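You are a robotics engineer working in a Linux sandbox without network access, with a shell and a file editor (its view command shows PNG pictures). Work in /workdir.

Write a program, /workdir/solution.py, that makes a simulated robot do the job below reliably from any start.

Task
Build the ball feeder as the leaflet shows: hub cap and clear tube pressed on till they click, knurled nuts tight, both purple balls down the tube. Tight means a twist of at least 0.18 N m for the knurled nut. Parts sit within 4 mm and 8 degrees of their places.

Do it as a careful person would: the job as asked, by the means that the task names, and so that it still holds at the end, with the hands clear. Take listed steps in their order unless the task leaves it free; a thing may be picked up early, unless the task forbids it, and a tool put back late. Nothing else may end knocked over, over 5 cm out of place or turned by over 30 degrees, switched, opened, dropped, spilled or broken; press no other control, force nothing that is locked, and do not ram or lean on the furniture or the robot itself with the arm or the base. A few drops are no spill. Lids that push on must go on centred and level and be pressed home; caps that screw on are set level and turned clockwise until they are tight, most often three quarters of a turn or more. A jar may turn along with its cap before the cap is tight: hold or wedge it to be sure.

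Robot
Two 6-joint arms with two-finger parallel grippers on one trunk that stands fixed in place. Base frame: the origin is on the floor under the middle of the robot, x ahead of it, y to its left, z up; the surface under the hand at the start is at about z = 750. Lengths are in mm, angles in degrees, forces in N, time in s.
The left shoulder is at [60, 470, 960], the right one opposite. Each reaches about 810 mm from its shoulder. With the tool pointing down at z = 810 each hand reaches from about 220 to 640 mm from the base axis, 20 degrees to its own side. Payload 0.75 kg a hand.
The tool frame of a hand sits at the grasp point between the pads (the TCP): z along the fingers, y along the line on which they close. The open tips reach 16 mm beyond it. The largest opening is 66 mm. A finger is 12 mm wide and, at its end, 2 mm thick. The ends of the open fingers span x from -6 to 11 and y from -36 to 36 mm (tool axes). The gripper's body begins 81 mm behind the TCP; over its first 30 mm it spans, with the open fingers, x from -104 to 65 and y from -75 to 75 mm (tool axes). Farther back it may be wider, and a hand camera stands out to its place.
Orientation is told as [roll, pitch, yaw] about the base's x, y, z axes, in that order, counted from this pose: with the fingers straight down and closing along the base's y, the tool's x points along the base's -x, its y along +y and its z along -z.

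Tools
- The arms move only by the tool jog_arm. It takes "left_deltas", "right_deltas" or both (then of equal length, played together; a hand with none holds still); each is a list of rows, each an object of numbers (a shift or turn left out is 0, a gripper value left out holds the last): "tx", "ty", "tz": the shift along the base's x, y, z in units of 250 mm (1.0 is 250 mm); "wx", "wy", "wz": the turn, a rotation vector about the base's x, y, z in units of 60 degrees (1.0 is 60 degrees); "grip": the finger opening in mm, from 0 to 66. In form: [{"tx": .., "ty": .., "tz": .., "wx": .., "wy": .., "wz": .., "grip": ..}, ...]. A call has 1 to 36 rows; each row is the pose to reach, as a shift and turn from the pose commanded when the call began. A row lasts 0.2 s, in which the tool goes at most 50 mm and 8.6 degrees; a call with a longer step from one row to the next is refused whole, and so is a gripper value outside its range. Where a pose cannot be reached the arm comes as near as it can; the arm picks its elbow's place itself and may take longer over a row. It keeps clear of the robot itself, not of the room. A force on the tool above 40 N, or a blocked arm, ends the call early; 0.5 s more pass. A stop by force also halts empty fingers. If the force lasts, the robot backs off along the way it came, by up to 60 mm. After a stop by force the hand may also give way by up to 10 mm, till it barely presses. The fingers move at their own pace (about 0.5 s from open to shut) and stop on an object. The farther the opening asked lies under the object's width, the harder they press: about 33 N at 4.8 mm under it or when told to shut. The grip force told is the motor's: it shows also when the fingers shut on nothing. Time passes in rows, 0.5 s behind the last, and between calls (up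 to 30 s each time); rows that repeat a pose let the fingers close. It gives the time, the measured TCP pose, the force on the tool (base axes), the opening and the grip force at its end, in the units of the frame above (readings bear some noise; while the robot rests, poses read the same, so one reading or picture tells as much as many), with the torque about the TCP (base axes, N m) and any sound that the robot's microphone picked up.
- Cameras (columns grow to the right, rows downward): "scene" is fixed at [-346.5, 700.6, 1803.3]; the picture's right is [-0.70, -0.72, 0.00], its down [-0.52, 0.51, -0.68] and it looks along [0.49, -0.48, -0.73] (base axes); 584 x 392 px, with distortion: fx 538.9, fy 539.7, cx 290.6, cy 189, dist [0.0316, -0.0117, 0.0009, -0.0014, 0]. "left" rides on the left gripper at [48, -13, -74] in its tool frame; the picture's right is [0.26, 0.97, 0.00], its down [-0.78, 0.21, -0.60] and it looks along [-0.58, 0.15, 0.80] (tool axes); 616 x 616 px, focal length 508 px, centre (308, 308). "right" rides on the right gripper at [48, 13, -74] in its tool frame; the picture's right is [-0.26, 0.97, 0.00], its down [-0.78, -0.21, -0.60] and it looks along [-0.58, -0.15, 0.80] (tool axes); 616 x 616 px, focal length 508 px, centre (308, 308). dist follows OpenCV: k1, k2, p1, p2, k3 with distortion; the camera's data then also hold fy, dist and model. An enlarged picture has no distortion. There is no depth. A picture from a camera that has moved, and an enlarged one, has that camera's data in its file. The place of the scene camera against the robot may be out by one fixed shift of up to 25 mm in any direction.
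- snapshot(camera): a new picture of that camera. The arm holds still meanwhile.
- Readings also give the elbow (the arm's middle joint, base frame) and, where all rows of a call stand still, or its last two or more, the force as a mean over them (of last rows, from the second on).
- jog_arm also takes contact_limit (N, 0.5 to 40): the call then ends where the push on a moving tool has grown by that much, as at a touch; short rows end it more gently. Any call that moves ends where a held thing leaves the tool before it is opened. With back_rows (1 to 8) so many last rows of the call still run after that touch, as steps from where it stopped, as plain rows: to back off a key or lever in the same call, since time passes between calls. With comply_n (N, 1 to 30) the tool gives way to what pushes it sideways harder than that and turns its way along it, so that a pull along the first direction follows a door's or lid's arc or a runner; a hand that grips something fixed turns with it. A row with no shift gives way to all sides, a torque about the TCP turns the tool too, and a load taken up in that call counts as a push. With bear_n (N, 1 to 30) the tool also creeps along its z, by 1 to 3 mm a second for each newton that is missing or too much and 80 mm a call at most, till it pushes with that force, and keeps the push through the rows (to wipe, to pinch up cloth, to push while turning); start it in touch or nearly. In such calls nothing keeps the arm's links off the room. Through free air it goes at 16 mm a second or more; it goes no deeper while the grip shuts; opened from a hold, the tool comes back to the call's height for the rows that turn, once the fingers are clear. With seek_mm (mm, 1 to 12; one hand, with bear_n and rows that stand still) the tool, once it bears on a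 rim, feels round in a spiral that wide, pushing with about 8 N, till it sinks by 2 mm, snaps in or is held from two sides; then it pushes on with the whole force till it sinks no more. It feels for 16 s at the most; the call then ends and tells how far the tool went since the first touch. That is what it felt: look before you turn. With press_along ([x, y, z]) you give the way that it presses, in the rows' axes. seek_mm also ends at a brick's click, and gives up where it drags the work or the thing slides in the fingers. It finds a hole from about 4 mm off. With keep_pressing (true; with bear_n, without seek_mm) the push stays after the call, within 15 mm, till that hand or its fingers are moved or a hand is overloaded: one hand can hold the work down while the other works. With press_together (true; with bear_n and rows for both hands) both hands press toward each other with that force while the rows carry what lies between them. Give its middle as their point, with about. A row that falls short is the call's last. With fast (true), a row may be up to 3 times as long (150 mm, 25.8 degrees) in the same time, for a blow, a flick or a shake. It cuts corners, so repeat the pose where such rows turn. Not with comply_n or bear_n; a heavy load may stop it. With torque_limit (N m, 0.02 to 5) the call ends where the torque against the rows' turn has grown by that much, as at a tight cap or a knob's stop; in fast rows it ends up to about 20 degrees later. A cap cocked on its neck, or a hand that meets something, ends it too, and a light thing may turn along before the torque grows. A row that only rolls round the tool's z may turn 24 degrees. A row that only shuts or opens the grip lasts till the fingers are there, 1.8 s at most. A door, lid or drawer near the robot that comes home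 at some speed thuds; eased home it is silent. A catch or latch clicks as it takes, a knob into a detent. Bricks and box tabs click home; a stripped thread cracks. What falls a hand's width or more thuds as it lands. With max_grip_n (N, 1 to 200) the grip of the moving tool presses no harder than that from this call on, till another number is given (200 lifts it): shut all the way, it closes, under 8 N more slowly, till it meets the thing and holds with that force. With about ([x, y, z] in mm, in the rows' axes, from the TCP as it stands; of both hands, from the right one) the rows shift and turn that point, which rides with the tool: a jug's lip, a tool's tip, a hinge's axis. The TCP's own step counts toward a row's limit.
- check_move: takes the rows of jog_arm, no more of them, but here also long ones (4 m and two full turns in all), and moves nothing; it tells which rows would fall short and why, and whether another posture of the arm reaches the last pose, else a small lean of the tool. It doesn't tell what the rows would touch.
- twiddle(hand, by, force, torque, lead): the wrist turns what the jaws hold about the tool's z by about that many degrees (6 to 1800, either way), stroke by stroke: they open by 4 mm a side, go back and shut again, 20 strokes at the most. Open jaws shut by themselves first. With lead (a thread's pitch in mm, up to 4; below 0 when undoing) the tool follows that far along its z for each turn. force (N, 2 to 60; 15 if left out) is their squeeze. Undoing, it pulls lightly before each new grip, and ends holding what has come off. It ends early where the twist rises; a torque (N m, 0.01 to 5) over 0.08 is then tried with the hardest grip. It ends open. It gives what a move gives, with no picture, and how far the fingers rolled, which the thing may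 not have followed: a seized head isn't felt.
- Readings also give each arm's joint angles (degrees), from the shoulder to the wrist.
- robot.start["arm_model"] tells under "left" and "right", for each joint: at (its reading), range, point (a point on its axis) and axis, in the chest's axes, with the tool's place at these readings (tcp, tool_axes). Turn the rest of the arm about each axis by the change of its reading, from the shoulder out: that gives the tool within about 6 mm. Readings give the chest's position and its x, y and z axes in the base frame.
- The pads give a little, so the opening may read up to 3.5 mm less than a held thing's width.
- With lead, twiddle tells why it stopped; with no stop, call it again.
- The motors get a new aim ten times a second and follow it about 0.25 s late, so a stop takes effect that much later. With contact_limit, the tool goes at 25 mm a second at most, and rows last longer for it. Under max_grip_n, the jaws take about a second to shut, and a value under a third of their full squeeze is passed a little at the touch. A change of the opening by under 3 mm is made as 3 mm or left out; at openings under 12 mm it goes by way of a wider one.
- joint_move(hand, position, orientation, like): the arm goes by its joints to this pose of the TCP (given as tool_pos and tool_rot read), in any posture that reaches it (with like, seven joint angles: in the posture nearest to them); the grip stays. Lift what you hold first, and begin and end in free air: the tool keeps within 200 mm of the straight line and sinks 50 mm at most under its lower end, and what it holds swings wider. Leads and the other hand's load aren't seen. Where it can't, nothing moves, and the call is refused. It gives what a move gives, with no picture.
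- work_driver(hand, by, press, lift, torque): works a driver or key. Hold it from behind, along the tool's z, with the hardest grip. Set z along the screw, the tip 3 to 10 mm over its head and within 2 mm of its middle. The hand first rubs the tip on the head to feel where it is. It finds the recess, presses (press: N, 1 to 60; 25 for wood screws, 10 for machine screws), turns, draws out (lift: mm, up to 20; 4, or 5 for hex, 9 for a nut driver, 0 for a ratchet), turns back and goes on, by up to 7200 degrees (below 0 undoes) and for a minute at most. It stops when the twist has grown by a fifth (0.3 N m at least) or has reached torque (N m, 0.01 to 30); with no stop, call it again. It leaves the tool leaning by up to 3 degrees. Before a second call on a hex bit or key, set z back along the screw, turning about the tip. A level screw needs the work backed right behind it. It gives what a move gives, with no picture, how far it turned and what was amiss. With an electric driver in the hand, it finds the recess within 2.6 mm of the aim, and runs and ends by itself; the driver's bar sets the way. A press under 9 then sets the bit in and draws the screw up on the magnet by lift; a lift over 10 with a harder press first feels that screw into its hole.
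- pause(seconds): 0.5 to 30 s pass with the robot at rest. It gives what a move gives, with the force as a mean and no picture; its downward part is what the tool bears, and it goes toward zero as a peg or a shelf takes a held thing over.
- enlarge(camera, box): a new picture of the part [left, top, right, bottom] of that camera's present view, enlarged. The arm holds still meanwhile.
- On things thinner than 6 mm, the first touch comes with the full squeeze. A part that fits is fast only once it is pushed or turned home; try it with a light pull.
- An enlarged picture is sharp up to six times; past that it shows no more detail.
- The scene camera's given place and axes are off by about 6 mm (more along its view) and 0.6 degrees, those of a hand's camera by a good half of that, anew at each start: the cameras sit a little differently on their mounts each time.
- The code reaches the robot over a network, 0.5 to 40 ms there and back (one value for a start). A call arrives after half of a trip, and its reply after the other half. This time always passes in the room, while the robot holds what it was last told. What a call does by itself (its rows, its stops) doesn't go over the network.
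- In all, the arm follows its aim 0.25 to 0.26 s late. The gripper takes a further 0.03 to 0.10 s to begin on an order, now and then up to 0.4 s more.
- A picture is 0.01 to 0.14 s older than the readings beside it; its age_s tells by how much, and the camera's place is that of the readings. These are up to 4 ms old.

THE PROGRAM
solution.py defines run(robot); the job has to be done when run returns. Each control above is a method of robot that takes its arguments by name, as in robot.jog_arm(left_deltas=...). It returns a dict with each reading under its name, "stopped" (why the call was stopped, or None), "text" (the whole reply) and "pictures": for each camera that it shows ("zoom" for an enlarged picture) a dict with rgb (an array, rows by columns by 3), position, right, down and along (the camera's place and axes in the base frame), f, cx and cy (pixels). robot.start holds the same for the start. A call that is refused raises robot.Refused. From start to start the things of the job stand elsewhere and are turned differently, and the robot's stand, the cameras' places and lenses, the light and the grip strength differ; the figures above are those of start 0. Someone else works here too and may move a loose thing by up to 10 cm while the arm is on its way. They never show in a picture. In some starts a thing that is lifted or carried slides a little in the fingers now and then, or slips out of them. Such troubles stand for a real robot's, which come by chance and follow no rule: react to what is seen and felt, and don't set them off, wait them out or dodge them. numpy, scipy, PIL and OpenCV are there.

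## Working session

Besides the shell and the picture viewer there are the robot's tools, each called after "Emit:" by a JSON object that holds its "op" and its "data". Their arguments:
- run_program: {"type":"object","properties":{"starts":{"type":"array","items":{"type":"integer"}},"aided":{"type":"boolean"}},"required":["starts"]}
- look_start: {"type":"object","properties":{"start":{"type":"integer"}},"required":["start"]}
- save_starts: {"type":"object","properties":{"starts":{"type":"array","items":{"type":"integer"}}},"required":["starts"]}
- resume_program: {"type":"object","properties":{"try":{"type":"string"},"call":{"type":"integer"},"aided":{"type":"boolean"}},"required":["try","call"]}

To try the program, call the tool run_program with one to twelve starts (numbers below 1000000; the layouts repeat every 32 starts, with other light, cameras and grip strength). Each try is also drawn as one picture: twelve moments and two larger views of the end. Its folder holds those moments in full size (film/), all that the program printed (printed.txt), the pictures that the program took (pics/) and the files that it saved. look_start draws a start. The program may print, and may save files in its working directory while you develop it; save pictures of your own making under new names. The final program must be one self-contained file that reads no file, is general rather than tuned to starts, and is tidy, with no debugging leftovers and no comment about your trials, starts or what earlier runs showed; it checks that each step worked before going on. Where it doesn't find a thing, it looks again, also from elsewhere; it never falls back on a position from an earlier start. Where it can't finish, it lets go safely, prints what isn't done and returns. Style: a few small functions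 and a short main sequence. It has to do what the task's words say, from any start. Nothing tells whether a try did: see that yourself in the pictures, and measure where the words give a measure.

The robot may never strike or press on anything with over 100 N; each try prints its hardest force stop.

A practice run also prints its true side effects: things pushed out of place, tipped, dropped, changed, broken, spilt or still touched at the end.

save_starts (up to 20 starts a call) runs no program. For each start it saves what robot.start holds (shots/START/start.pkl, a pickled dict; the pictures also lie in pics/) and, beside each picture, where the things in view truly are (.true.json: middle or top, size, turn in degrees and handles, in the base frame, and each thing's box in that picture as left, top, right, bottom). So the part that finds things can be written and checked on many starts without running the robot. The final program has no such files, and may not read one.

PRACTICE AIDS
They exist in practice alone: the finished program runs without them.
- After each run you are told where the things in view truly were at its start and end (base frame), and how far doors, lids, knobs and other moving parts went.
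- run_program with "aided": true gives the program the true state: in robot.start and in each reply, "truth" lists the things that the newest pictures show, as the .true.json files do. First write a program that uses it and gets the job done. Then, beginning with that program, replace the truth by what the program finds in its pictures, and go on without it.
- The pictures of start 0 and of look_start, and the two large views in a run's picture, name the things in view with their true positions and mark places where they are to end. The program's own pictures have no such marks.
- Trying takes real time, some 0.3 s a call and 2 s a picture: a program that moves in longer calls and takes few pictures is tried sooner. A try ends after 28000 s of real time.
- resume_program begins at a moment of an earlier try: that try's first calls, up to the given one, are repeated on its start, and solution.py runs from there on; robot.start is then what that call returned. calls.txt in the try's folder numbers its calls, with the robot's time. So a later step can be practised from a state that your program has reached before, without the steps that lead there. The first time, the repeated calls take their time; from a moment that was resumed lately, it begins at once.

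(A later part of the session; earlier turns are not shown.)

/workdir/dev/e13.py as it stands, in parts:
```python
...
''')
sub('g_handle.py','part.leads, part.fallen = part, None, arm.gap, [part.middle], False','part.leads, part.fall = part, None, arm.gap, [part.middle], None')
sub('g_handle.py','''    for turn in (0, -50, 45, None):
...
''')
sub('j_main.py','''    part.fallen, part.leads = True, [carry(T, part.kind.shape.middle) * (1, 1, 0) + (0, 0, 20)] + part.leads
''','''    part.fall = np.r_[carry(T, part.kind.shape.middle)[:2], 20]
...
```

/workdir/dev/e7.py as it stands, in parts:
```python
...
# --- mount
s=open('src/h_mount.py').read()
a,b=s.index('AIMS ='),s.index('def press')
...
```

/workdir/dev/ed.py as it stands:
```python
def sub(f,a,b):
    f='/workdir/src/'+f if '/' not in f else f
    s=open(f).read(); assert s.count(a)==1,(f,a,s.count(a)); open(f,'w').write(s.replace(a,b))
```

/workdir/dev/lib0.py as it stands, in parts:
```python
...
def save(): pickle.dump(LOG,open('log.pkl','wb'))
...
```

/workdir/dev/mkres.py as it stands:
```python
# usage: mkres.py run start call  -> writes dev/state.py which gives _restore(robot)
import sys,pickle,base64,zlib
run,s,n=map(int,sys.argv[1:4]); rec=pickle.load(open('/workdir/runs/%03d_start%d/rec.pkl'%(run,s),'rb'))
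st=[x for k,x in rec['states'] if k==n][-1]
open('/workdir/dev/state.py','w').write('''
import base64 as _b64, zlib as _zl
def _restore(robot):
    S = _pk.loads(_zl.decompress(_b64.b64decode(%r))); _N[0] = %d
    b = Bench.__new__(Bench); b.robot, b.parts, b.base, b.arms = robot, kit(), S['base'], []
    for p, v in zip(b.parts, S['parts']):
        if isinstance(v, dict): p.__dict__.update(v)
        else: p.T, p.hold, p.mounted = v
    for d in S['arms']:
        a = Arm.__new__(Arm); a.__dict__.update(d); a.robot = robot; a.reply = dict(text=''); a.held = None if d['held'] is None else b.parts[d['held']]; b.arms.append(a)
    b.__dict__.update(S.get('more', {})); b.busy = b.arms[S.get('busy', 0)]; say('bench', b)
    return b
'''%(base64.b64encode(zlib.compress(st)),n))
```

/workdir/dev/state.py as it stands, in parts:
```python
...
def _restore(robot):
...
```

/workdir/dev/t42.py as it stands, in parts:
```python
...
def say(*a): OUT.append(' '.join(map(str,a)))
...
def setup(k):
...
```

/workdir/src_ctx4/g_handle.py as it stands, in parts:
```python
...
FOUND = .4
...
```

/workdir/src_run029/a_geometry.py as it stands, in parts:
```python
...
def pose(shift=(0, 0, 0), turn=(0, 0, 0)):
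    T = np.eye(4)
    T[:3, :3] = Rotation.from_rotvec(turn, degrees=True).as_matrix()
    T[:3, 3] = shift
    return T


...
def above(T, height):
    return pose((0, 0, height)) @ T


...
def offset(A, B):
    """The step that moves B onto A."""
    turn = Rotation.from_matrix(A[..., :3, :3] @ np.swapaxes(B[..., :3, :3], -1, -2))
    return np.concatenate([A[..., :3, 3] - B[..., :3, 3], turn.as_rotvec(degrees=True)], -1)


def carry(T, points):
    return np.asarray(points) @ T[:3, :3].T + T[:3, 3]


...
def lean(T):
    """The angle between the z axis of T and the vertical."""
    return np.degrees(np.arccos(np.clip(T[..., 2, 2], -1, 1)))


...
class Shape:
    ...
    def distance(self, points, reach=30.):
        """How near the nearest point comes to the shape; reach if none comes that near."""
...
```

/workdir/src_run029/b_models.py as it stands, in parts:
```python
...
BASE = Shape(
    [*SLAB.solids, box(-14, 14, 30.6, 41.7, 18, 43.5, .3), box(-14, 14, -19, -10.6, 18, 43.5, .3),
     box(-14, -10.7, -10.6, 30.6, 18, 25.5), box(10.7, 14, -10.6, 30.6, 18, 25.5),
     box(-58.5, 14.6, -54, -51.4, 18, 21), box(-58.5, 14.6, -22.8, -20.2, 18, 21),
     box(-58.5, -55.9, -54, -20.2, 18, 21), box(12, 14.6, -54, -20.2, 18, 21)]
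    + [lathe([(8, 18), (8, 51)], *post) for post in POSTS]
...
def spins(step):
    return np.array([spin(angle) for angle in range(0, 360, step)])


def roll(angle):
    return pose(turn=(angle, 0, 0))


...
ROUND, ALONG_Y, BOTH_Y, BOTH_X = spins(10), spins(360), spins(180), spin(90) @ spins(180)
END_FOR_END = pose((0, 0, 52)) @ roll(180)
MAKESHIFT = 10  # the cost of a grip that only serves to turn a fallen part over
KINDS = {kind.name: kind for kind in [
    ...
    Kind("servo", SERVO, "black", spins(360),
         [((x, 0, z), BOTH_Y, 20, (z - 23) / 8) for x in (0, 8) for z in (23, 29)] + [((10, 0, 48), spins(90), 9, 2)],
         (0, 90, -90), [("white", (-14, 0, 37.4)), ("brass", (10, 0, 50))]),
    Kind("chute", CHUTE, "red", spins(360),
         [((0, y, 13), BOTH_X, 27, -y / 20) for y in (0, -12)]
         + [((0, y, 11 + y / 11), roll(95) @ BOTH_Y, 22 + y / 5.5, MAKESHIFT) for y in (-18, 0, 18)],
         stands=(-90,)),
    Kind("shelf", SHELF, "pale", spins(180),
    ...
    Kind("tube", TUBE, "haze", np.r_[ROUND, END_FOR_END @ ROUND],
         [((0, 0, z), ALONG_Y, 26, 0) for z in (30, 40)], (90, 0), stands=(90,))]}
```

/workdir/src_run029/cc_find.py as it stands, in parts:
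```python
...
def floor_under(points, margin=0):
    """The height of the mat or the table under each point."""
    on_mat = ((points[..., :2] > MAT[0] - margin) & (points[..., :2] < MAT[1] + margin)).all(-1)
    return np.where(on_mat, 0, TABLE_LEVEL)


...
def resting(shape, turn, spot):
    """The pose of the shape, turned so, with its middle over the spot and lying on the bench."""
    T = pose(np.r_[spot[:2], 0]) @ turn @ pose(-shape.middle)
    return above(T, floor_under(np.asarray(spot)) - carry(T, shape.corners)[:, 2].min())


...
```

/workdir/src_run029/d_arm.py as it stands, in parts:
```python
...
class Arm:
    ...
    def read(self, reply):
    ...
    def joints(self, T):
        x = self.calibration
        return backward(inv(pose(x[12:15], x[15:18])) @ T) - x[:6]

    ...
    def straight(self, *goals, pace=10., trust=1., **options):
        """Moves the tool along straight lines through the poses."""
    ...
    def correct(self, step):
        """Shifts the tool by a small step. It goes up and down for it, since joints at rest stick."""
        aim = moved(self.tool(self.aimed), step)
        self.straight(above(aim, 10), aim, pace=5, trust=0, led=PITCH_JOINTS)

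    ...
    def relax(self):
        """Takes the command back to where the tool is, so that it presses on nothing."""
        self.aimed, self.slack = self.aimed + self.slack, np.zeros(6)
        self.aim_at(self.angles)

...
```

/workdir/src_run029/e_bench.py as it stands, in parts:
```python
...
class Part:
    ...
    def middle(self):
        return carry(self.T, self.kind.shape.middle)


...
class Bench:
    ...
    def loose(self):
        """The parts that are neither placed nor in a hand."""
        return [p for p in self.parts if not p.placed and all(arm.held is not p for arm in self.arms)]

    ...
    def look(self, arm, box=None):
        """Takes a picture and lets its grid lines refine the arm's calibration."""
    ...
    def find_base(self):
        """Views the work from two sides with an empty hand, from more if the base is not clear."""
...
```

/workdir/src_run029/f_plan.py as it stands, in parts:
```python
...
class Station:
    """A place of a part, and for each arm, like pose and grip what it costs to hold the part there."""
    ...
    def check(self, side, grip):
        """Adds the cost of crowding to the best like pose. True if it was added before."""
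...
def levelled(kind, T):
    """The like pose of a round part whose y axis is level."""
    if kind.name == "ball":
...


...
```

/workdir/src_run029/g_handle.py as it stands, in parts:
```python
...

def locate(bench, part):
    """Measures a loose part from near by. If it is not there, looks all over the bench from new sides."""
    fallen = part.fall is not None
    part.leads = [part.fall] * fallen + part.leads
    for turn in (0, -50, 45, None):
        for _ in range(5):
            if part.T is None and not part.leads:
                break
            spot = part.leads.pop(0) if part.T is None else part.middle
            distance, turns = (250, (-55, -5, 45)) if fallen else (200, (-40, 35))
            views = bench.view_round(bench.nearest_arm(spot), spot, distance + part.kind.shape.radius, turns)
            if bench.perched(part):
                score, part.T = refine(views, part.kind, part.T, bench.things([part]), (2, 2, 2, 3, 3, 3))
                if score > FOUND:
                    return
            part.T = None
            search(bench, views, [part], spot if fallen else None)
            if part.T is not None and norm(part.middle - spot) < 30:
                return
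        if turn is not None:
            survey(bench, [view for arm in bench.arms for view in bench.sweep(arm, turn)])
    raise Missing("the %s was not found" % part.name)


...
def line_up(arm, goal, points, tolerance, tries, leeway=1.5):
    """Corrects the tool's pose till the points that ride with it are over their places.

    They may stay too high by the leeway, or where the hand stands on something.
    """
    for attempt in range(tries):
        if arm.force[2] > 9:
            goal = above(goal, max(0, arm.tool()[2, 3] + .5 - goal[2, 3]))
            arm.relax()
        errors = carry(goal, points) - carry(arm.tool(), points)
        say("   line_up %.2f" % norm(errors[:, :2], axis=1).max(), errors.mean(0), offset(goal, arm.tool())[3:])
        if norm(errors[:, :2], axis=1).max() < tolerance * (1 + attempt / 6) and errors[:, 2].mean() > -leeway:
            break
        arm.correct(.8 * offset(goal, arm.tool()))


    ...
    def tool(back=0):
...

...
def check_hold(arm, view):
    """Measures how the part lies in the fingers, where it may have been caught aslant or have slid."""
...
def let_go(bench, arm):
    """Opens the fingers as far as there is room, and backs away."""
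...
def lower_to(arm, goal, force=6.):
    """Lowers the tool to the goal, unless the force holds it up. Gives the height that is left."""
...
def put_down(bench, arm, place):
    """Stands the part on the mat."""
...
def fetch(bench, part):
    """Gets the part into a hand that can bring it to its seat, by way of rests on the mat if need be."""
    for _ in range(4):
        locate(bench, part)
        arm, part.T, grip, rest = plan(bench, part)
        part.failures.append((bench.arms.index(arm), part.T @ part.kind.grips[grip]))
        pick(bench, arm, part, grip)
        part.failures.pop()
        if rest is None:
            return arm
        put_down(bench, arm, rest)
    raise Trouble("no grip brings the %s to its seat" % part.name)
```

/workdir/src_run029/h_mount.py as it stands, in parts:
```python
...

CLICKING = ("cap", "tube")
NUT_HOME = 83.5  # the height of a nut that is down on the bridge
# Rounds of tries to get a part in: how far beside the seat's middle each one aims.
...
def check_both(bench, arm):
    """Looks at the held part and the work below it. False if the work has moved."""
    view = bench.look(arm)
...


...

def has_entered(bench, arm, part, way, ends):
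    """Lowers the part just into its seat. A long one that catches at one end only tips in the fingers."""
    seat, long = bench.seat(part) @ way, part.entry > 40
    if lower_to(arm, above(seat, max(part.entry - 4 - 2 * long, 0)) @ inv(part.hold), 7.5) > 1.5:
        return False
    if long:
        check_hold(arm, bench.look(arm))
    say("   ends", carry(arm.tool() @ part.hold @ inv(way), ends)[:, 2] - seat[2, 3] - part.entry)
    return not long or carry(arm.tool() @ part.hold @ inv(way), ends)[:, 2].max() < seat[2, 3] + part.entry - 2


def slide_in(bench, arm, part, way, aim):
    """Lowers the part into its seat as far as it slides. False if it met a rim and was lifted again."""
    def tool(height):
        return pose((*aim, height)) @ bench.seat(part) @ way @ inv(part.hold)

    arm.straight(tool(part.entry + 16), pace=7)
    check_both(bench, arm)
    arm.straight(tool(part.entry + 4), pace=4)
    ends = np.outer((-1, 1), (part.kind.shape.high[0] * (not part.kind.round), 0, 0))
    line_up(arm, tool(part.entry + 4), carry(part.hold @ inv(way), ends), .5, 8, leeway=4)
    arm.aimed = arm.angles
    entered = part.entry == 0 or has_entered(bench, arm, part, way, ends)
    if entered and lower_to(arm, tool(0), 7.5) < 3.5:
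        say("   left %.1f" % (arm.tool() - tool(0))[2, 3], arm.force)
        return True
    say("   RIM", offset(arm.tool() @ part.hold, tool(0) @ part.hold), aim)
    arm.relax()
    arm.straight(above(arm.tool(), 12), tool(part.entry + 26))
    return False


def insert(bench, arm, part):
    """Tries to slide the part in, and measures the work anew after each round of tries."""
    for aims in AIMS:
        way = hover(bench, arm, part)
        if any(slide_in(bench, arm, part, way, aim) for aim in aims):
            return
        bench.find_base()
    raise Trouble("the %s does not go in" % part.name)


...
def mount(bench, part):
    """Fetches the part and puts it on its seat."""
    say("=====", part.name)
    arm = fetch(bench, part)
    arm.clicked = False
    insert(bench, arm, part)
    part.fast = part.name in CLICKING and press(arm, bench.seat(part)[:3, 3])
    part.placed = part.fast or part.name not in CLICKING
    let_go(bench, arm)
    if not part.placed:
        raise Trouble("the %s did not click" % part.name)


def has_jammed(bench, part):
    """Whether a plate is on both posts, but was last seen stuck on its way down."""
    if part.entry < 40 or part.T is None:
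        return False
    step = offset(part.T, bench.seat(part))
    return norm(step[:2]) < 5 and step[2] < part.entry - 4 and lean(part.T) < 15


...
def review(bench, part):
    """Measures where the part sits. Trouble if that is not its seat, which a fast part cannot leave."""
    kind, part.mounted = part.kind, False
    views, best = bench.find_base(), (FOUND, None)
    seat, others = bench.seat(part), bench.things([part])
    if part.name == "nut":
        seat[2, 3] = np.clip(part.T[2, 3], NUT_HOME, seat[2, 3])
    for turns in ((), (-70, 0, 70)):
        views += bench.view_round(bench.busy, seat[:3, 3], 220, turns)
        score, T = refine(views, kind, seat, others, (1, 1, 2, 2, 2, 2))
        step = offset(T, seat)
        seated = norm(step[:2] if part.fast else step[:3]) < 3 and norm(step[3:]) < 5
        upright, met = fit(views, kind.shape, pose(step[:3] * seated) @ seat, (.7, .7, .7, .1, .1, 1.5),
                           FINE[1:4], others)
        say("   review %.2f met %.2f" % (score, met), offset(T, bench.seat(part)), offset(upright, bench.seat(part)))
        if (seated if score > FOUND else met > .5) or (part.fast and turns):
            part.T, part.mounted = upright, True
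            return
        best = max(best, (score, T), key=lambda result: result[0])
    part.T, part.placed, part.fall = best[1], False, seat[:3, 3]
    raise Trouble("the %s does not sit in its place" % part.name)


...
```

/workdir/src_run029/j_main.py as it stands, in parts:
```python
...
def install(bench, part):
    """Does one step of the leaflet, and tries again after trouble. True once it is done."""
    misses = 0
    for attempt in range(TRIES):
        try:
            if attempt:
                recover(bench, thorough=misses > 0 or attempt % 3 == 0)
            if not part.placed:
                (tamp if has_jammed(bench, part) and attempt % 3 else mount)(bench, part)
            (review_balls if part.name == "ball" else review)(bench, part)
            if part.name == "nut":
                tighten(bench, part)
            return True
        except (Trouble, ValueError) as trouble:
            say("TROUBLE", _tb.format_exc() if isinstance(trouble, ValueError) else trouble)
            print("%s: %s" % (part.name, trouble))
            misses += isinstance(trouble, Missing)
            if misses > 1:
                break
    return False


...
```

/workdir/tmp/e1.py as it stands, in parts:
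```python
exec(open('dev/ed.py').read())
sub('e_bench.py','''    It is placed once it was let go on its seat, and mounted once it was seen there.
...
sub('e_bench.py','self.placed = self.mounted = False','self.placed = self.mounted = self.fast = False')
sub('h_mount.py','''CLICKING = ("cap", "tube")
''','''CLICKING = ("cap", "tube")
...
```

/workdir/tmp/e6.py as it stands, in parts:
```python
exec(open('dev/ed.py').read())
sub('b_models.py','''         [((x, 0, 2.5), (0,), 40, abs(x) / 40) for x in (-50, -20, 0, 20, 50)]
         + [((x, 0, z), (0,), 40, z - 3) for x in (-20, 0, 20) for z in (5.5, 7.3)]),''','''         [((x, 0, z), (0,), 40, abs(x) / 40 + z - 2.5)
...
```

```bash
cd /workdir && cat > tmp/e2.py <<'E'
exec(open('dev/ed.py').read())
sub('h_mount.py','''    """Lowers the part into its seat as far as it slides. False if it met a rim and was lifted again."""''',
'''    """Lowers the part into its seat as far as it slides. False if it met a rim and was lifted again.

    A plate that sticks on its posts stays there, since it would take the base up with it.
    """''')
sub('h_mount.py','if entered and lower_to(arm, tool(0), 7.5) < 3.5:','if entered and (lower_to(arm, tool(0), 7.5) < 3.5 or part.name in PLATES):')
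sub('h_mount.py','CLICKING = ("cap", "tube")\n','CLICKING, PLATES = ("cap", "tube"), ("shelf", "bridge")\n')
sub('h_mount.py','''A long one that catches at one end only tips in the fingers."""
    seat, long = bench.seat(part) @ way, part.entry > 40''','''A plate that catches at one end only tips in the fingers."""
    seat, long = bench.seat(part) @ way, part.name in PLATES''')
sub('h_mount.py','''    """Whether a plate is on both posts, but was last seen stuck on its way down."""
    if part.entry < 40 or part.T is None:
        return False
    step = offset(part.T, bench.seat(part))
    return norm(step[:2]) < 5 and step[2] < part.entry - 4 and lean(part.T) < 15
''','''    """Whether the part is a plate that is on both posts, but has stuck on its way down."""
    holes = carry(inv(bench.seat(part)) @ part.T, [(x, 0, 0) for x in (-62, 62)])
    on_posts = np.abs(np.abs(holes[:, :2]) - (62, 0)).max() < 5 and holes[:, 2].max() < part.entry - 3
    return part.name in PLATES and on_posts and lean(part.T) < 15
''')
sub('h_mount.py','views, best = bench.find_base(), (FOUND, None)','views, best = bench.find_base(), (FOUND, part.T)')
sub('j_main.py','''                (tamp if has_jammed(bench, part) and attempt % 3 else mount)(bench, part)
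''','''                locate(bench, part)
                (tamp if has_jammed(bench, part) else mount)(bench, part)
''')
sub('g_handle.py','''    """Gets the part into a hand that can bring it to its seat, by way of rests on the mat if need be."""
    for _ in range(4):
        locate(bench, part)
''','''    """Gets a located part into a hand that can bring it to its seat, by way of rests on the mat if need be."""
    for _ in range(4):
''')
sub('g_handle.py','''        put_down(bench, arm, rest)
    raise''','''        put_down(bench, arm, rest)
        locate(bench, part)
    raise''')
sub('h_mount.py','''    say("=====", part.name)
''','')
sub('j_main.py','''                locate(bench, part)
''','''                say("=====", part.name)
                locate(bench, part)
''')
sub('g_handle.py','''    They may stay too high by the leeway, or where the hand stands on something.
    """
''','''    They may stay too high by the leeway, or where the hand stands on something. The corrections
    get smaller when they overshoot.
    """
    gain, last = .8, np.zeros(2)
''')
sub('g_handle.py','''        arm.correct(.8 * offset(goal, arm.tool()))
''','''        error = errors[:, :2].mean(0)
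        if error @ last < -max(.6 * last @ last, 1):
            gain = max(gain / 2, .25)
        last = error
        arm.correct(gain * offset(goal, arm.tool()))
''')
sub('b_models.py','''[((10, 0, 48), spins(90), 9, 2)],
''','''[((10, 0, 48), spins(90), 9, 2)]
         + [((0, 0, 12), BOTH_X, 40, MAKESHIFT)],
''')
sub('b_models.py','''[((x, 0, z), BOTH_Y, 20, (z - 23) / 8) for x in (0, 8) for z in (23, 29)] + [((10, 0, 48), spins(90), 9, 2)]
         + [((0, 0, 12), BOTH_X, 40, MAKESHIFT)],
''','''[((x, 0, z), BOTH_Y, 20, (z - 23) / 8) for x in (0, 8) for z in (23, 29)]
         + [((10, 0, 48), spins(90), 9, 2), ((0, 0, 12), BOTH_X, 40, MAKESHIFT)],
''')
sub('b_models.py','''for y in (0, -12)]
''','''for y in (0, -12)]
         + [((x, 0, 18.5), BOTH_X, 2.8, MAKESHIFT) for x in (-12.1, 12.1)]
''')
sub('b_models.py','''[((0, 0, z), ALONG_Y, 26, 0) for z in (30, 40)], (90, 0), stands=(90,))''','''[((0, 0, z), ALONG_Y, 26, 0) for z in (30, 40)] + [((11, 0, 26), roll(90) @ ALONG_Y, 52, MAKESHIFT)],
         (90, 0), stands=(90,))''')
sub('b_models.py','the cost of a grip that only serves to turn a fallen part over','the cost of a grip that only serves to turn a part over or to get it out of a corner')
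E
python3 tmp/e2.py; python3 dev/build.py; cat dev/t42.py; sed -n '/^def bench_at/,/^def /p' dev/off.py
```

```text
2136 lines
# planner on random layouts
import sys; A=sys.argv[1:]; sys.argv=['x']
exec(open('/workdir/dev/t12.py').read())
OUT=[]
def say(*a): OUT.append(' '.join(map(str,a)))
_M={}
def setup(k):
    rng=np.random.default_rng(1000+k); bench=mock(0)
    o=np.array([rng.choice([390,390,440,490,540]),rng.choice([-140,-90,-40,10,60]),757])
    for arm in bench.arms:
        arm.calibration[12:15]=arm.shoulder-o; arm.calibration[:6]=rng.uniform(-3,3,6)
    ys=dict(servo=(-20,390),chute=(-180,240),wheel=(220,355),cap=(-320,360),bridge=(-350,-80),nut=(-340,110),tube=(-330,200),ball=(-60,460))
    for p in bench.parts:
        if p.name!='shelf': p.T=None
    for p in sorted(bench.parts,key=lambda p:-p.kind.shape.radius):
        while p.T is None:
            xy=np.array([rng.uniform(-172,62),rng.uniform(*ys[p.name])])
            if p.name=='wheel': xy[0]=rng.uniform(-90,50)
            post=roll(90) if p.name=='tube' or (p.name in('cap','servo') and rng.random()<.15) else np.eye(4)
            T=resting(p.kind.shape,spin(rng.uniform(0,360))@post,xy); P=carry(T,p.kind.skin)
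            if p.name!='bridge' and len(set(floor_under(P)))>1 and floor_under(xy)<0: continue
            if p.name=='bridge' and floor_under(xy)<0: T=above(T,7)
            flat=P*(1,1,0)+(0,0,4)
            m=rng.choice([4,10,15])
            if P[:,0].max()<80 and P[:,0].min()>-187 and bench.distance(np.vstack([P,flat]),[p],m)>=m-.01: p.T=T
    return bench,o
for k in (range(int(A[0]),int(A[1])) if len(A)>1 else ()):
    bench,o=setup(k)
    for p in bench.parts:
        try:
            plan(bench,p)
            if float(OUT[-1].split()[3])>16 and p.name!='shelf': print(k,o[:2],p.middle.round(),round(lean(p.T)),OUT[-1].replace('array','')[5:200])
        except Trouble as e: print(k,o[:2],p.middle.round(),round(lean(p.T)),'!!',e,[(q.name,round(float(q.kind.shape.distance(carry(inv(q.T)@p.T,p.kind.skin),40)))) for q in bench.loose() if q is not p and q.kind.shape.distance(carry(inv(q.T)@p.T,p.kind.skin),40)<30])
        p.T=bench.seat(p); p.mounted=p.placed=True
        if p.name=='ball': p.T=None
    print('done',k,flush=True)
def bench_at(v):
    b=Bench.__new__(Bench); b.parts=kit(); b.base=v.rec['base']
    for p,(T,h) in zip(b.parts,v.rec['parts']):
        p.T,p.hold=T,h; p.mounted=T is not None and (p.host is None or p.host.T is not None) and norm(T[:3,3]-b.seat(p)[:3,3])<9
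    return b
def restore(run,s,n):
```

```bash
cd /workdir && cat > dev/x_jam.py <<'E'

def _run(robot):
    b = _restore(robot); p = b.parts[_K]; arm = b.arms[1]; b.busy = arm
    for q in b.parts: q.fast = getattr(q, 'fast', False)
    for a in b.arms: a.read(robot.start); a.aimed = a.angles; a.slack = np.zeros(6)
    arm = b.busy = min(b.arms, key=lambda a: a.tool()[2, 3])
    cands = [inv(g) for g in p.kind.grips]
    want = [inv(arm.tool()) @ above(b.seat(p) @ w, _H) for w in p.kind.symmetry]
    p.hold = p.grasp = min(cands, key=lambda h: min(norm(offset(h, w) * (1, 1, 1, 2, 2, 2)) for w in want))
    say('hold', offset(arm.tool() @ p.hold, b.seat(p)))
    arm.held, p.T, p.width, p.leads = p, None, arm.gap, []
    p.placed = True
    let_go(b, arm)
    print(install(b, p))
E
sed -n '184,186p' runs/029_start13/calls.txt | cut -c1-150; sed -n '262,265p' runs/028_start0/calls.txt | cut -c1-150; cat dev/build.py | head -40; python3 dev/mkres.py 29 13 156 && echo "_K,_H=2,10.2" > dev/x_par.py && python3 dev/build.py +dev/state.py +dev/x_par.py +dev/x_jam.py
```

```text
184 390.4 s jog_arm
185 391.5 s jog_arm
186 394.0 s jog_arm
262 508.8 s snapshot
263 510.8 s jog_arm
264 511.9 s jog_arm
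265 513.8 s jog_arm
import sys,glob,re
# usage: build.py final | build.py [extra files...]
src=''.join(open(f).read() for f in sorted(glob.glob('/workdir/src/*.py')))
if sys.argv[1:]==['final']: src=re.sub(r'(?m)^ *say\(.*\)\n','',src); assert 'say(' not in src
else:
    src+=''.join(open(f).read() for f in sys.argv[1:] if not f.startswith('+'))+open('/workdir/dev/hook.py').read()+''.join(open(f[1:]).read() for f in sys.argv[1:] if f.startswith('+'))
compile(src,'solution.py','exec'); open('/workdir/solution.py','w').write(src); print(len(src.split('\n')),'lines')
2163 lines
```

```bash
cd /workdir && cat > dev/t45.py <<'E'
# first-grip feasibility after a part is moved to anywhere that it fits
import sys; B=sys.argv[1:]; sys.argv=['x']
exec(open('/workdir/dev/t42.py').read())
n=bad=0
for k in range(int(B[0]),int(B[1])):
    bench,o=setup(k); rng=np.random.default_rng(k)
    for p in bench.parts:
        T0=p.T; got=0
        for _ in range(60):
            if got>=6: break
            a=rng.uniform(0,6.283); d=rng.uniform(40,100)
            xy=p.middle[:2]*0+carry(T0,p.kind.shape.middle)[:2]+d*np.array([np.cos(a),np.sin(a)])
            R=T0.copy(); R[:3,3]=0
            T=resting(p.kind.shape,R,xy); P=carry(T,p.kind.skin)
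            if (floor_under(P)<0).any() or bench.distance(np.vstack([P,P*(1,1,0)+(0,0,4)]),[p],1)<.3: continue
            got+=1; n+=1; p.T=T
            here=Station(bench,p,levelled(p.kind,T))
            for it in range(3000):
                c=here.costs.min(1)+p.kind.grip_costs
                if not np.isfinite(c.min()): break
                side,grip=np.unravel_index(c.argmin(),c.shape)
                if here.check(side,grip): break
            if not np.isfinite(c.min()) or c.min()>9:
                bad+=not np.isfinite(c.min())
                print(k,o[:2],p.name,p.middle.round(),round(lean(T)),'cost %.1f'%c.min(),'base %.0f'%BASE.distance(P,40),[(q.name,round(float(q.kind.shape.distance(carry(inv(q.T),P),40)))) for q in bench.loose() if q is not p and q.kind.shape.distance(carry(inv(q.T),P),40)<15],flush=True)
        p.T=bench.seat(p); p.mounted=p.placed=True
        if p.name=='ball': p.T=None
print('n',n,'bad',bad)
E
export OMP_NUM_THREADS=1; (timeout 400 python3 dev/t45.py 0 14 > tmp/t45.txt 2>&1 &) ; sleep 1; echo started
```

```text
started
```

Emit:
{"op": "resume_program", "data": {"try": "029_start13", "call": 185, "aided": true}}

```text
start 13: the program ran to its end; ended at 719 s after 201 calls; force stops 0; side effects: none; picture: runs/030_start13/film.png
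truly, at the start (base frame, mm): servo middle [473.0, 88.0, 795.0], turned -63.0 degrees; ball chute middle [329.0, -90.0, 771.0], turned 73.0 degrees; shelf plate middle [475.0, -310.0, 767.0], turned -90.0 degrees; pocket wheel middle [457.0, 201.0, 772.0], turned 51.0 degrees; tube bridge middle [402.0, -310.0, 774.0], turned -90.0 degrees; purple ball middle [283.0, -15.0, 766.0], turned -126.0 degrees; purple ball middle [287.0, 213.0, 766.0], turned 12.0 degrees; knurled nut middle [336.0, -163.0, 764.0], turned 118.0 degrees; knurled nut middle [339.0, -220.0, 764.0], turned 37.0 degrees; hub cap middle [278.0, 26.0, 764.0], turned 136.0 degrees; clear tube middle [281.0, -215.0, 770.0], turned -9.0 degrees; green work board middle [390.0, -90.0, 757.0], turned -90.0 degrees; feeder base middle [440.0, -90.0, 807.0], turned -90.0 degrees; ball feeder leaflet middle [622.0, -120.0, 883.0], turned -90.0 degrees; carrying handle middle [677.0, 242.0, 793.0], turned to 0.0 degrees (shut 0.0, open 90.0); left arrow key middle [711.0, 253.0, 854.0], slid to -0.0 (shut 0.0, open 2.0)
truly, at the end (base frame, mm): servo middle [440.0, -80.0, 813.0], turned -90.0 degrees; ball chute middle [418.0, -127.0, 789.0], turned -90.0 degrees; shelf plate middle [472.0, -87.0, 838.0], turned -91.0 degrees; pocket wheel middle [457.0, 201.0, 772.0], turned 51.0 degrees; tube bridge middle [402.0, -310.0, 774.0], turned -90.0 degrees; purple ball middle [283.0, -15.0, 766.0], turned -126.0 degrees; knurled nut middle [336.0, -163.0, 764.0], turned 118.0 degrees; knurled nut middle [339.0, -220.0, 764.0], turned 37.0 degrees; hub cap middle [278.0, 26.0, 764.0], turned 136.0 degrees; clear tube middle [283.0, -218.0, 770.0], turned -54.0 degrees; ctrl key middle [615.0, 390.0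, 854.0], slid to -0.0 (shut 0.0, open 2.0); fn key middle [627.0, 373.0, 854.0], slid to -0.0 (shut 0.0, open 2.0); left shift key middle [638.0, 396.0, 854.0], slid to -0.0 (shut 0.0, open 2.0); alt key middle [639.0, 356.0, 854.0], slid to -0.0 (shut 0.0, open 2.0); caps key middle [655.0, 412.0, 854.0], slid to -0.0 (shut 0.0, open 2.0); Z key middle [654.0, 374.0, 854.0], slid to -0.0 (shut 0.0, open 2.0)
truly, parts that move: carrying handle turns from 0 (shut) to 90 (open) degrees: 0 at the start, 0 to 0 on the way, 0 at the end; left arrow key slides from 0 (shut) to 2 (open) mm: -0 at the start, -0 to -0 on the way, -0 at the end; ctrl key slides from 0 (shut) to 2 (open) mm: -0 at the start, -0 to -0 on the way, -0 at the end; fn key slides from 0 (shut) to 2 (open) mm: -0 at the start, -0 to -0 on the way, -0 at the end; alt key slides from 0 (shut) to 2 (open) mm: -0 at the start, -0 to -0 on the way, -0 at the end; left shift key slides from 0 (shut) to 2 (open) mm: -0 at the start, -0 to -0 on the way, -0 at the end; Z key slides from 0 (shut) to 2 (open) mm: -0 at the start, -0 to -0 on the way, -0 at the end; caps key slides from 0 (shut) to 2 (open) mm: -0 at the start, -0 to -0 on the way, -0 at the end
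shelf: the shelf does not sit in its place
shelf: the shelf was not found
shelf: the shelf was not found
False
```

```bash
cd /workdir && grep -v "look \[" runs/030_start13/log.txt | cut -c1-200 | head -24; ls runs/030_start13/pics | head -12 | tr '\n' ' '; cat tmp/t45.txt | cut -c1-150; python3 - <<'E'
import glob
from PIL import Image
fs=sorted(glob.glob('/workdir/runs/030_start13/pics/*.png'))
print(len(fs))
fs=[f for f in fs if 'right' in f][1:7]
im=Image.new('RGB',(3*420,2*420))
for i,f in enumerate(fs): im.paste(Image.open(f).resize((420,420)),(i%3*420,i//3*420))
im.save('/workdir/tmp/j.png'); print(fs)
E
```

```text
 156    0.0 hold [ 0.58  2.26 10.4   2.05 -0.26  0.06]
 163  401.4    base [ 0.21  0.01 -0.16] at [ 0.48  0.22 -0.2 ] met 0.66
 163  401.4    base [ 0.21  0.01 -0.16] at [ 0.48  0.22 -0.2 ] met 0.66
 163  401.4    base [ 0.21  0.01 -0.16] at [ 0.48  0.22 -0.2 ] met 0.66
 163  401.4    base [ 0.21  0.01 -0.16] at [ 0.48  0.22 -0.2 ] met 0.66
 163  401.4    base [ 0.21  0.01 -0.16] at [ 0.48  0.22 -0.2 ] met 0.66
 163  401.4    review 0.33 met 0.21 [ 4.61 -1.01  9.1  -0.42 -1.62  4.21] [-0.15 -0.02 -0.02  0.   -0.    0.11]
 169  411.6    review 0.33 met 0.18 [ 4.85  0.12  7.78  0.53 -1.7   4.4 ] [-0.11  0.16  0.03 -0.   -0.    0.01]
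 169  411.6 TROUBLE the shelf does not sit in its place
 177  422.6    base [-0.19  0.05  0.11] at [ 0.29  0.27 -0.09] met 0.69
 177  422.6    base [-0.19  0.05  0.11] at [ 0.29  0.27 -0.09] met 0.69
 177  422.6    base [-0.19  0.05  0.11] at [ 0.29  0.27 -0.09] met 0.69
 177  422.6    base [-0.19  0.05  0.11] at [ 0.29  0.27 -0.09] met 0.69
 177  422.6    base [-0.19  0.05  0.11] at [ 0.29  0.27 -0.09] met 0.69
 177  422.6 ===== shelf
 183  431.1 search shelf 0.27 [39.4  3.2 54.9] 8 |
 189  446.4 search shelf 0.29 [25.9  4.5 94.9] 0 |
 211  483.7 search shelf
 233  515.0 search shelf
 255  547.5 search shelf
 255  547.5 TROUBLE the shelf was not found
 263  560.3    base [ 0.02 -0.04  0.01] at [ 0.31  0.23 -0.08] met 0.62
 263  560.3    base [ 0.02 -0.04  0.01] at [ 0.31  0.23 -0.08] met 0.62
 263  560.3    base [ 0.02 -0.04  0.01] at [ 0.31  0.23 -0.08] met 0.62
222_right.json 222_right.png 224_right.json 224_right.png 227_right.json 227_right.png 229_right.json 229_right.png 231_right.json 231_right.png 237_right.json 237_right.png 0 [390 -40] cap [-123. -282.    7.] 0 cost inf base 40 [('bridge', 6)]
Traceback (most recent call last):
  File "/workdir/dev/t45.py", line 6, in <module>
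    bench,o=setup(k); rng=np.random.default_rng(k)
            ~~~~~^^^
  File "<string>", line 8, in setup
  File "<string>", line 7, in mock
TypeError: 'numpy.ndarray' object is not callable
88
['/workdir/runs/030_start13/pics/224_right.png', '/workdir/runs/030_start13/pics/227_right.png', '/workdir/runs/030_start13/pics/229_right.png', '/workdir/runs/030_start13/pics/231_right.png', '/workdir/runs/030_start13/pics/237_right.png', '/workdir/runs/030_start13/pics/239_right.png']
```

View /workdir/tmp/j.png

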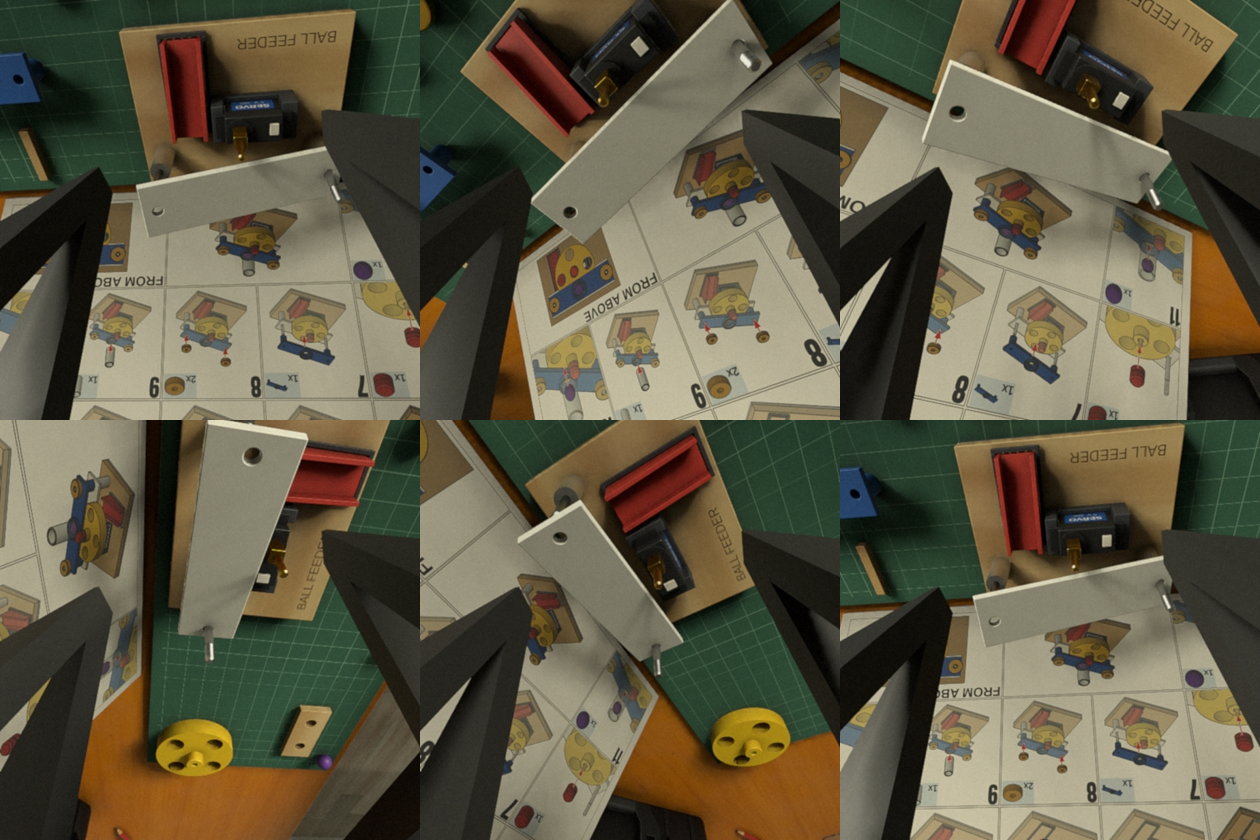

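```bash
cd /workdir && cat > tmp/e3.py <<'E'
import re
p='src/h_mount.py'; s=open(p).read()
a=s.index('def has_entered'); b=s.index('def insert')
s=s[:a]+'''def lower_plate(bench, arm, part, tool):
    """Lowers a plate down its posts. False, with the plate level again, if an end sticks.

    It is watched at every stage: an end that sticks only tips it in the fingers, till it locks.
    """
    for stage, height in enumerate([*range(part.entry - 6, 6, -12), 0]):
        left = lower_to(arm, tool(height), 7.5)
        check_hold(arm, bench.look(arm))
        ends = carry(inv(bench.seat(part)) @ arm.tool() @ part.hold, HOLES)[:, 2]
        say("   ends", height, "left %.1f" % left, ends - height)
        if left > (1.5 if height else 3.5) or ends.max() > height + (7 if stage else 4):
            arm.relax()
            arm.straight(tool(ends.max()), pace=5)
            return False
    return True


def lower_part(arm, part, tool):
    """Lowers a part just into its seat, and then all the way. False if it met a rim."""
    entered = part.entry == 0 or lower_to(arm, tool(max(part.entry - 4, 0)), 7.5) <= 1.5
    if entered and lower_to(arm, tool(0), 7.5) < 3.5:
        return True
    arm.relax()
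    return False


def slide_in(bench, arm, part, way, aim):
    """Lowers the part into its seat as far as it slides. False if it stuck and was lifted again."""
    def tool(height):
        return pose((*aim, height)) @ bench.seat(part) @ way @ inv(part.hold)

    arm.straight(tool(part.entry + 16), pace=7)
    check_both(bench, arm)
    arm.straight(tool(part.entry + 4), pace=4)
    ends = np.outer((-1, 1), (part.kind.shape.high[0] * (not part.kind.round), 0, 0))
    line_up(arm, tool(part.entry + 4), carry(part.hold @ inv(way), ends), .5, 8, leeway=4)
    arm.aimed = arm.angles
    if lower_plate(bench, arm, part, tool) if part.name in PLATES else lower_part(arm, part, tool):
        say("   left %.1f" % (arm.tool() - tool(0))[2, 3], arm.force)
        return True
    say("   RIM", offset(arm.tool() @ part.hold, tool(0) @ part.hold), aim)
    arm.straight(above(arm.tool(), 12), tool(part.entry + 26))
    return False


'''+s[b:]
s=s.replace('''    holes = carry(inv(bench.seat(part)) @ part.T, [(x, 0, 0) for x in (-62, 62)])
    on_posts = np.abs(np.abs(holes[:, :2]) - (62, 0)).max() < 5 and holes[:, 2].max() < part.entry - 3
''','''    holes = carry(inv(bench.seat(part)) @ part.T, HOLES)
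    on_posts = np.abs(np.abs(holes) - np.abs(HOLES))[:, :2].max() < 5 and holes[:, 2].max() < part.entry - 3
''')
s=s.replace('''NUT_HOME =''','''HOLES = np.array([(-62, 0, 0), (62, 0, 0)])  # where a plate goes over the posts
NUT_HOME =''',1)
open(p,'w').write(s)
E
python3 tmp/e3.py; sed -i 's/bench,o=setup(k); rng=np.random.default_rng(k)/bench,o=setup(k); rng=np.random.default_rng(k)/; s/a=rng.uniform(0,6.283); d=rng.uniform(40,100)/aa=rng.uniform(0,6.283); dd=rng.uniform(40,100)/; s/d\*np.array(\[np.cos(a),np.sin(a)\])/dd*np.array([np.cos(aa),np.sin(aa)])/; s/\bR=T0.copy(); R\[:3,3\]=0/RR=T0.copy(); RR[:3,3]=0/; s/shape,R,xy/shape,RR,xy/' dev/t45.py; sed -n '/^def mock/,/^def /p' dev/t12.py | head -12
cat > dev/x_jam.py <<'E'

def _run(robot):
    b = _restore(robot); p = b.parts[_K]
    for q in b.parts: q.fast = getattr(q, 'fast', False)
    for a in b.arms: a.read(robot.start); a.aimed = a.angles; a.slack = np.zeros(6)
    arm = b.busy = min(b.arms, key=lambda a: a.tool()[2, 3])
    cands = [inv(g) for g in p.kind.grips]
    best = min(((norm(offset(h, inv(arm.tool()) @ above(b.seat(p) @ w, _H)) * (1, 1, 1, 2, 2, 2)), i, k) for i, h in enumerate(cands) for k, w in enumerate(p.kind.symmetry)))
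    way = p.kind.symmetry[best[2]]
    p.hold = p.grasp = inv(arm.tool()) @ above(b.seat(p) @ way, _H)
    say('hold', best, offset(p.hold, cands[best[1]]))
    arm.held, p.T, p.width, p.leads = p, None, arm.gap, []
    tool = lambda h: pose((0, 0, h)) @ b.seat(p) @ way @ inv(p.hold)
    arm.aimed = arm.joints(above(arm.tool(), -_L))
    if not lower_plate(b, arm, p, tool):
        arm.straight(above(arm.tool(), 12), tool(p.entry + 26))
        insert(b, arm, p)
    p.placed = True
    let_go(b, arm)
    print(install(b, p))
E
echo "_K,_H,_L=2,42.2,2.7" > dev/x_par.py && python3 dev/build.py +dev/state.py +dev/x_par.py +dev/x_jam.py
```

```text
def mock(s):
    r=R(); r.start=pickle.load(open('/workdir/shots/%d/start.pkl'%s,'rb')); bench=Bench(r); TT=lay.things(s); b=[t for t in TT if t['name']=='feeder base'][0]['centre']; o=np.array([b[0],b[1],757])
    for arm in bench.arms: arm.calibration[12:15]=arm.shoulder-o
    for p in bench.parts:
        c=[t for t in TT if t['name']==NAMES[p.name]]
        if not c: p.T=resting(p.kind.shape,np.eye(4),(-150,0)); continue
        t=c[0]; TT.remove(t); tilt=t['tilt']
        turn=spin(t['yaw']+(90 if p.name in('tube',) else 0))@pose(turn=(tilt if tilt>10 else 0,0,0))
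        p.T=resting(p.kind.shape,turn,np.array(t['centre'])-o)
        if p.name=='shelf': p.T=above(p.T,8)
    return bench
if __name__=='__main__':
2180 lines
```

Emit:
{"op": "resume_program", "data": {"try": "029_start13", "call": 182, "aided": true}}

```text
start 13: the program ran to its end; ended at 400 s after 11 calls; force stops 0; side effects: feeder shelf is still touched; feeder shelf does not stay where it was left; feeder servo does not stay where it was left; feeder chute does not stay where it was left; picture: runs/031_start13/film.png
truly, at the start (base frame, mm): servo middle [473.0, 88.0, 795.0], turned -63.0 degrees; ball chute middle [329.0, -90.0, 771.0], turned 73.0 degrees; shelf plate middle [475.0, -310.0, 767.0], turned -90.0 degrees; pocket wheel middle [457.0, 201.0, 772.0], turned 51.0 degrees; tube bridge middle [402.0, -310.0, 774.0], turned -90.0 degrees; purple ball middle [283.0, -15.0, 766.0], turned -126.0 degrees; purple ball middle [287.0, 213.0, 766.0], turned 12.0 degrees; knurled nut middle [336.0, -163.0, 764.0], turned 118.0 degrees; knurled nut middle [339.0, -220.0, 764.0], turned 37.0 degrees; hub cap middle [278.0, 26.0, 764.0], turned 136.0 degrees; clear tube middle [281.0, -215.0, 770.0], turned -9.0 degrees; green work board middle [390.0, -90.0, 757.0], turned -90.0 degrees; feeder base middle [440.0, -90.0, 807.0], turned -90.0 degrees; ball feeder leaflet middle [622.0, -120.0, 883.0], turned -90.0 degrees; carrying handle middle [677.0, 242.0, 793.0], turned to 0.0 degrees (shut 0.0, open 90.0); left arrow key middle [711.0, 253.0, 854.0], slid to -0.0 (shut 0.0, open 2.0)
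truly, at the end (base frame, mm): servo middle [440.0, -74.0, 835.0], turned -93.0 degrees; ball chute middle [422.0, -116.0, 800.0], turned -93.0 degrees; shelf plate middle [474.0, -86.0, 867.0], turned -90.0 degrees; pocket wheel middle [457.0, 201.0, 772.0], turned 51.0 degrees; tube bridge middle [402.0, -310.0, 774.0], turned -90.0 degrees; purple ball middle [283.0, -15.0, 766.0], turned -126.0 degrees; knurled nut middle [336.0, -163.0, 764.0], turned 118.0 degrees; knurled nut middle [339.0, -220.0, 764.0], turned 37.0 degrees; hub cap middle [278.0, 26.0, 764.0], turned 136.0 degrees; clear tube middle [283.0, -218.0, 770.0], turned -54.0 degrees; feeder base middle [442.0, -83.0, 828.0], turned -93.0 degrees; green work board middle [390.0, -90.0, 757.0], turned -90.0 degrees; ball feeder leaflet middle [622.0, -120.0, 883.0], turned -90.0 degrees; ctrl key middle [615.0, 390.0, 854.0], slid to -0.0 (shut 0.0, open 2.0); fn key middle [627.0, 373.0, 854.0], slid to -0.0 (shut 0.0, open 2.0); left shift key middle [638.0, 396.0, 854.0], slid to -0.0 (shut 0.0, open 2.0)
truly, parts that move: carrying handle turns from 0 (shut) to 90 (open) degrees: 0 at the start, 0 to 0 on the way, 0 at the end; left arrow key slides from 0 (shut) to 2 (open) mm: -0 at the start, -0 to -0 on the way, -0 at the end; ctrl key slides from 0 (shut) to 2 (open) mm: -0 at the start, -0 to -0 on the way, -0 at the end; fn key slides from 0 (shut) to 2 (open) mm: -0 at the start, -0 to -0 on the way, -0 at the end; alt key slides from 0 (shut) to 2 (open) mm: -0 at the start, -0 to -0 on the way, -0 at the end; left shift key slides from 0 (shut) to 2 (open) mm: -0 at the start, -0 to -0 on the way, -0 at the end; Z key slides from 0 (shut) to 2 (open) mm: -0 at the start, -0 to -0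 on the way, -0 at the end; caps key slides from 0 (shut) to 2 (open) mm: -0 at the start, -0 to -0 on the way, -0 at the end
^^^^^^^^^^^^^^^^^^^^^^^^^^^^^^^^^^^^^^^
  File "solution.py", line 1014, in follow
    self.send(offset(poses[first + 1:first + 37], poses[first]), **options)
    ~~~~~~~~~^^^^^^^^^^^^^^^^^^^^^^^^^^^^^^^^^^^^^^^^^^^^^^^^^^^^^^^^^^^^^^
  File "solution.py", line 986, in send
    raise (Resisted if "torque grew" in why else Trouble)("the %s arm: %s" % (self.side, why))
<run_path>.Trouble: the right arm: stopped in row 4 (right hand): the arm was blocked; the commanded pose is now the measured one
```

```bash
cd /workdir && cut -c1-200 runs/031_start13/log.txt | head -50; python3 - <<'E'
import glob
from PIL import Image
fs=sorted(glob.glob('/workdir/runs/031_start13/pics/*right.png'))
print(fs)
im=Image.new('RGB',(3*420,2*420))
for i,f in enumerate(fs[:6]): im.paste(Image.open(f).resize((420,420)),(i%3*420,i//3*420))
im.save('/workdir/tmp/j.png')
E
```

```text
 156    0.0 hold (np.float64(3.7763367258036964), 1191, 0) [ 2.47  0.45  0.41 -0.22  1.33  0.37]
 156    0.0    lower [ 0.  -0.   0.2] led 2.7 [ 0.3 -0.4  2.9]
 157    0.0    look [ 0.21 -0.33 -0.42  0.16  0.06  0.03]
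 157    0.0    hold 0.61 [ 0.09  0.11 -0.21  0.02  0.75  0.2 ] gap 39.3
 157    0.0    other 0.59
 157    0.0    ends 42 left 0.2 [1.52 0.12]
 157    0.0    lower [-0.37  0.05 12.19] led 2.5 [ 0.3 -0.4  2.9]
 158  389.3    lower [ -1.01  -0.33 -10.1 ] led -5.6 [2.3 1.2 4.7]
 159  389.3    look [ 0.12 -0.32 -0.49  0.21  0.07  0.04]
 159  389.3    hold 0.24 [0.12 0.08 0.01 0.01 1.21 0.04] gap 39.3
 159  389.3    other 0.41
 159  389.3    ends 30 left -10.1 [ -7.79 -10.24]
 159  389.3    lower [-0.91 -0.47  1.88] led -5.5 [2.3 1.2 4.7]
 160  390.7    lower [-0.92 -0.13 -1.  ] led -4.4 [3.1 2.1 5. ]
 161  390.7    look [ 0.23 -0.47 -0.2   0.08  0.04  0.07]
 161  390.7    hold 0.31 [ 0.51  0.1   0.43  0.01  1.43 -0.  ] gap 39.3
 161  390.7    other 0.36
 161  390.7    ends 18 left -1.0 [ 0.82 -1.82]
 161  390.7    lower [-1.05 -0.35 16.3 ] led -4.5 [3.1 2.1 5. ]
 162  392.4    lower [ 0.   -0.29  5.21] led 2.7 [-1.6 -1.9 12.5]
 163  392.4    look [-0.13 -0.4  -0.33  0.13  0.03  0.05]
 163  392.4    hold 0.09 [-0.1   0.03 -0.02  0.    0.32 -0.  ] gap 39.3
 163  392.4    other 0.49
 163  392.4    SLID 0.49 [ 0.2  -0.02 -1.64  0.1  19.71  0.09]
 163  392.4    ends 0 left 5.2 [46.35  5.68]
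 167  400.1     jog_arm {} | stops so far: 1 | stopped in row 4 (right hand): the arm was blocked; the commanded pose is now the measured one
 167  400.1 Traceback (most recent call last):
  File "solution.py", line 2143, in run
    try: _run(_Spy(robot))
         ~~~~^^^^^^^^^^^^^
  File "solution.py", line 2176, in _run
    insert(b, arm, p)
    ~~~~~~^^^^^^^^^^^
  File "solution.py", line 1765, in insert
    way = hover(bench, arm, part)
  File "solution.py", line 1711, in hover
    bench.travel(arm, arm.joints(above(bench.seat(part) @ way, part.entry + 30) @ inv(part.hold)))
    ~~~~~~~~~~~~^^^^^^^^^^^^^^^^^^^^^^^^^^^^^^^^^^^^^^^^^^^^^^^^^^^^^^^^^^^^^^^^^^^^^^^^^^^^^^^^^^
  File "solution.py", line 1159, in travel
    self.arc(arm, goal, None if arm.held else grip)
    ~~~~~~~~^^^^^^^^^^^^^^^^^^^^^^^^^^^^^^^^^^^^^^^
  File "solution.py", line 1173, in arc
    arm.follow(between([ends[0], *tops, ends[1]]), grip=grip)
    ~~~~~~~~~~^^^^^^^^^^^^^^^^^^^^^^^^^^^^^^^^^^^^^^^^^^^^^^^
  File "solution.py", line 1014, in follow
    self.send(offset(poses[first + 1:first + 37], poses[first]), **options)
    ~~~~~~~~~^^^^^^^^^^^^^^^^^^^^^^^^^^^^^^^^^^^^^^^^^^^^^^^^^^^^^^^^^^^^^^
  File "solution.py", line 986, in send
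    raise (Resisted if "torque grew" in why else Trouble)("the %s arm: %s" % (self.side, why))
<run_path>.Trouble: the right arm: stopped in row 4 (right hand): the arm was blocked; the commanded pose is now the measured one
['/workdir/runs/031_start13/pics/214_right.png', '/workdir/runs/031_start13/pics/215_right.png', '/workdir/runs/031_start13/pics/217_right.png', '/workdir/runs/031_start13/pics/219_right.png', '/workdir/runs/031_start13/pics/221_right.png']
```

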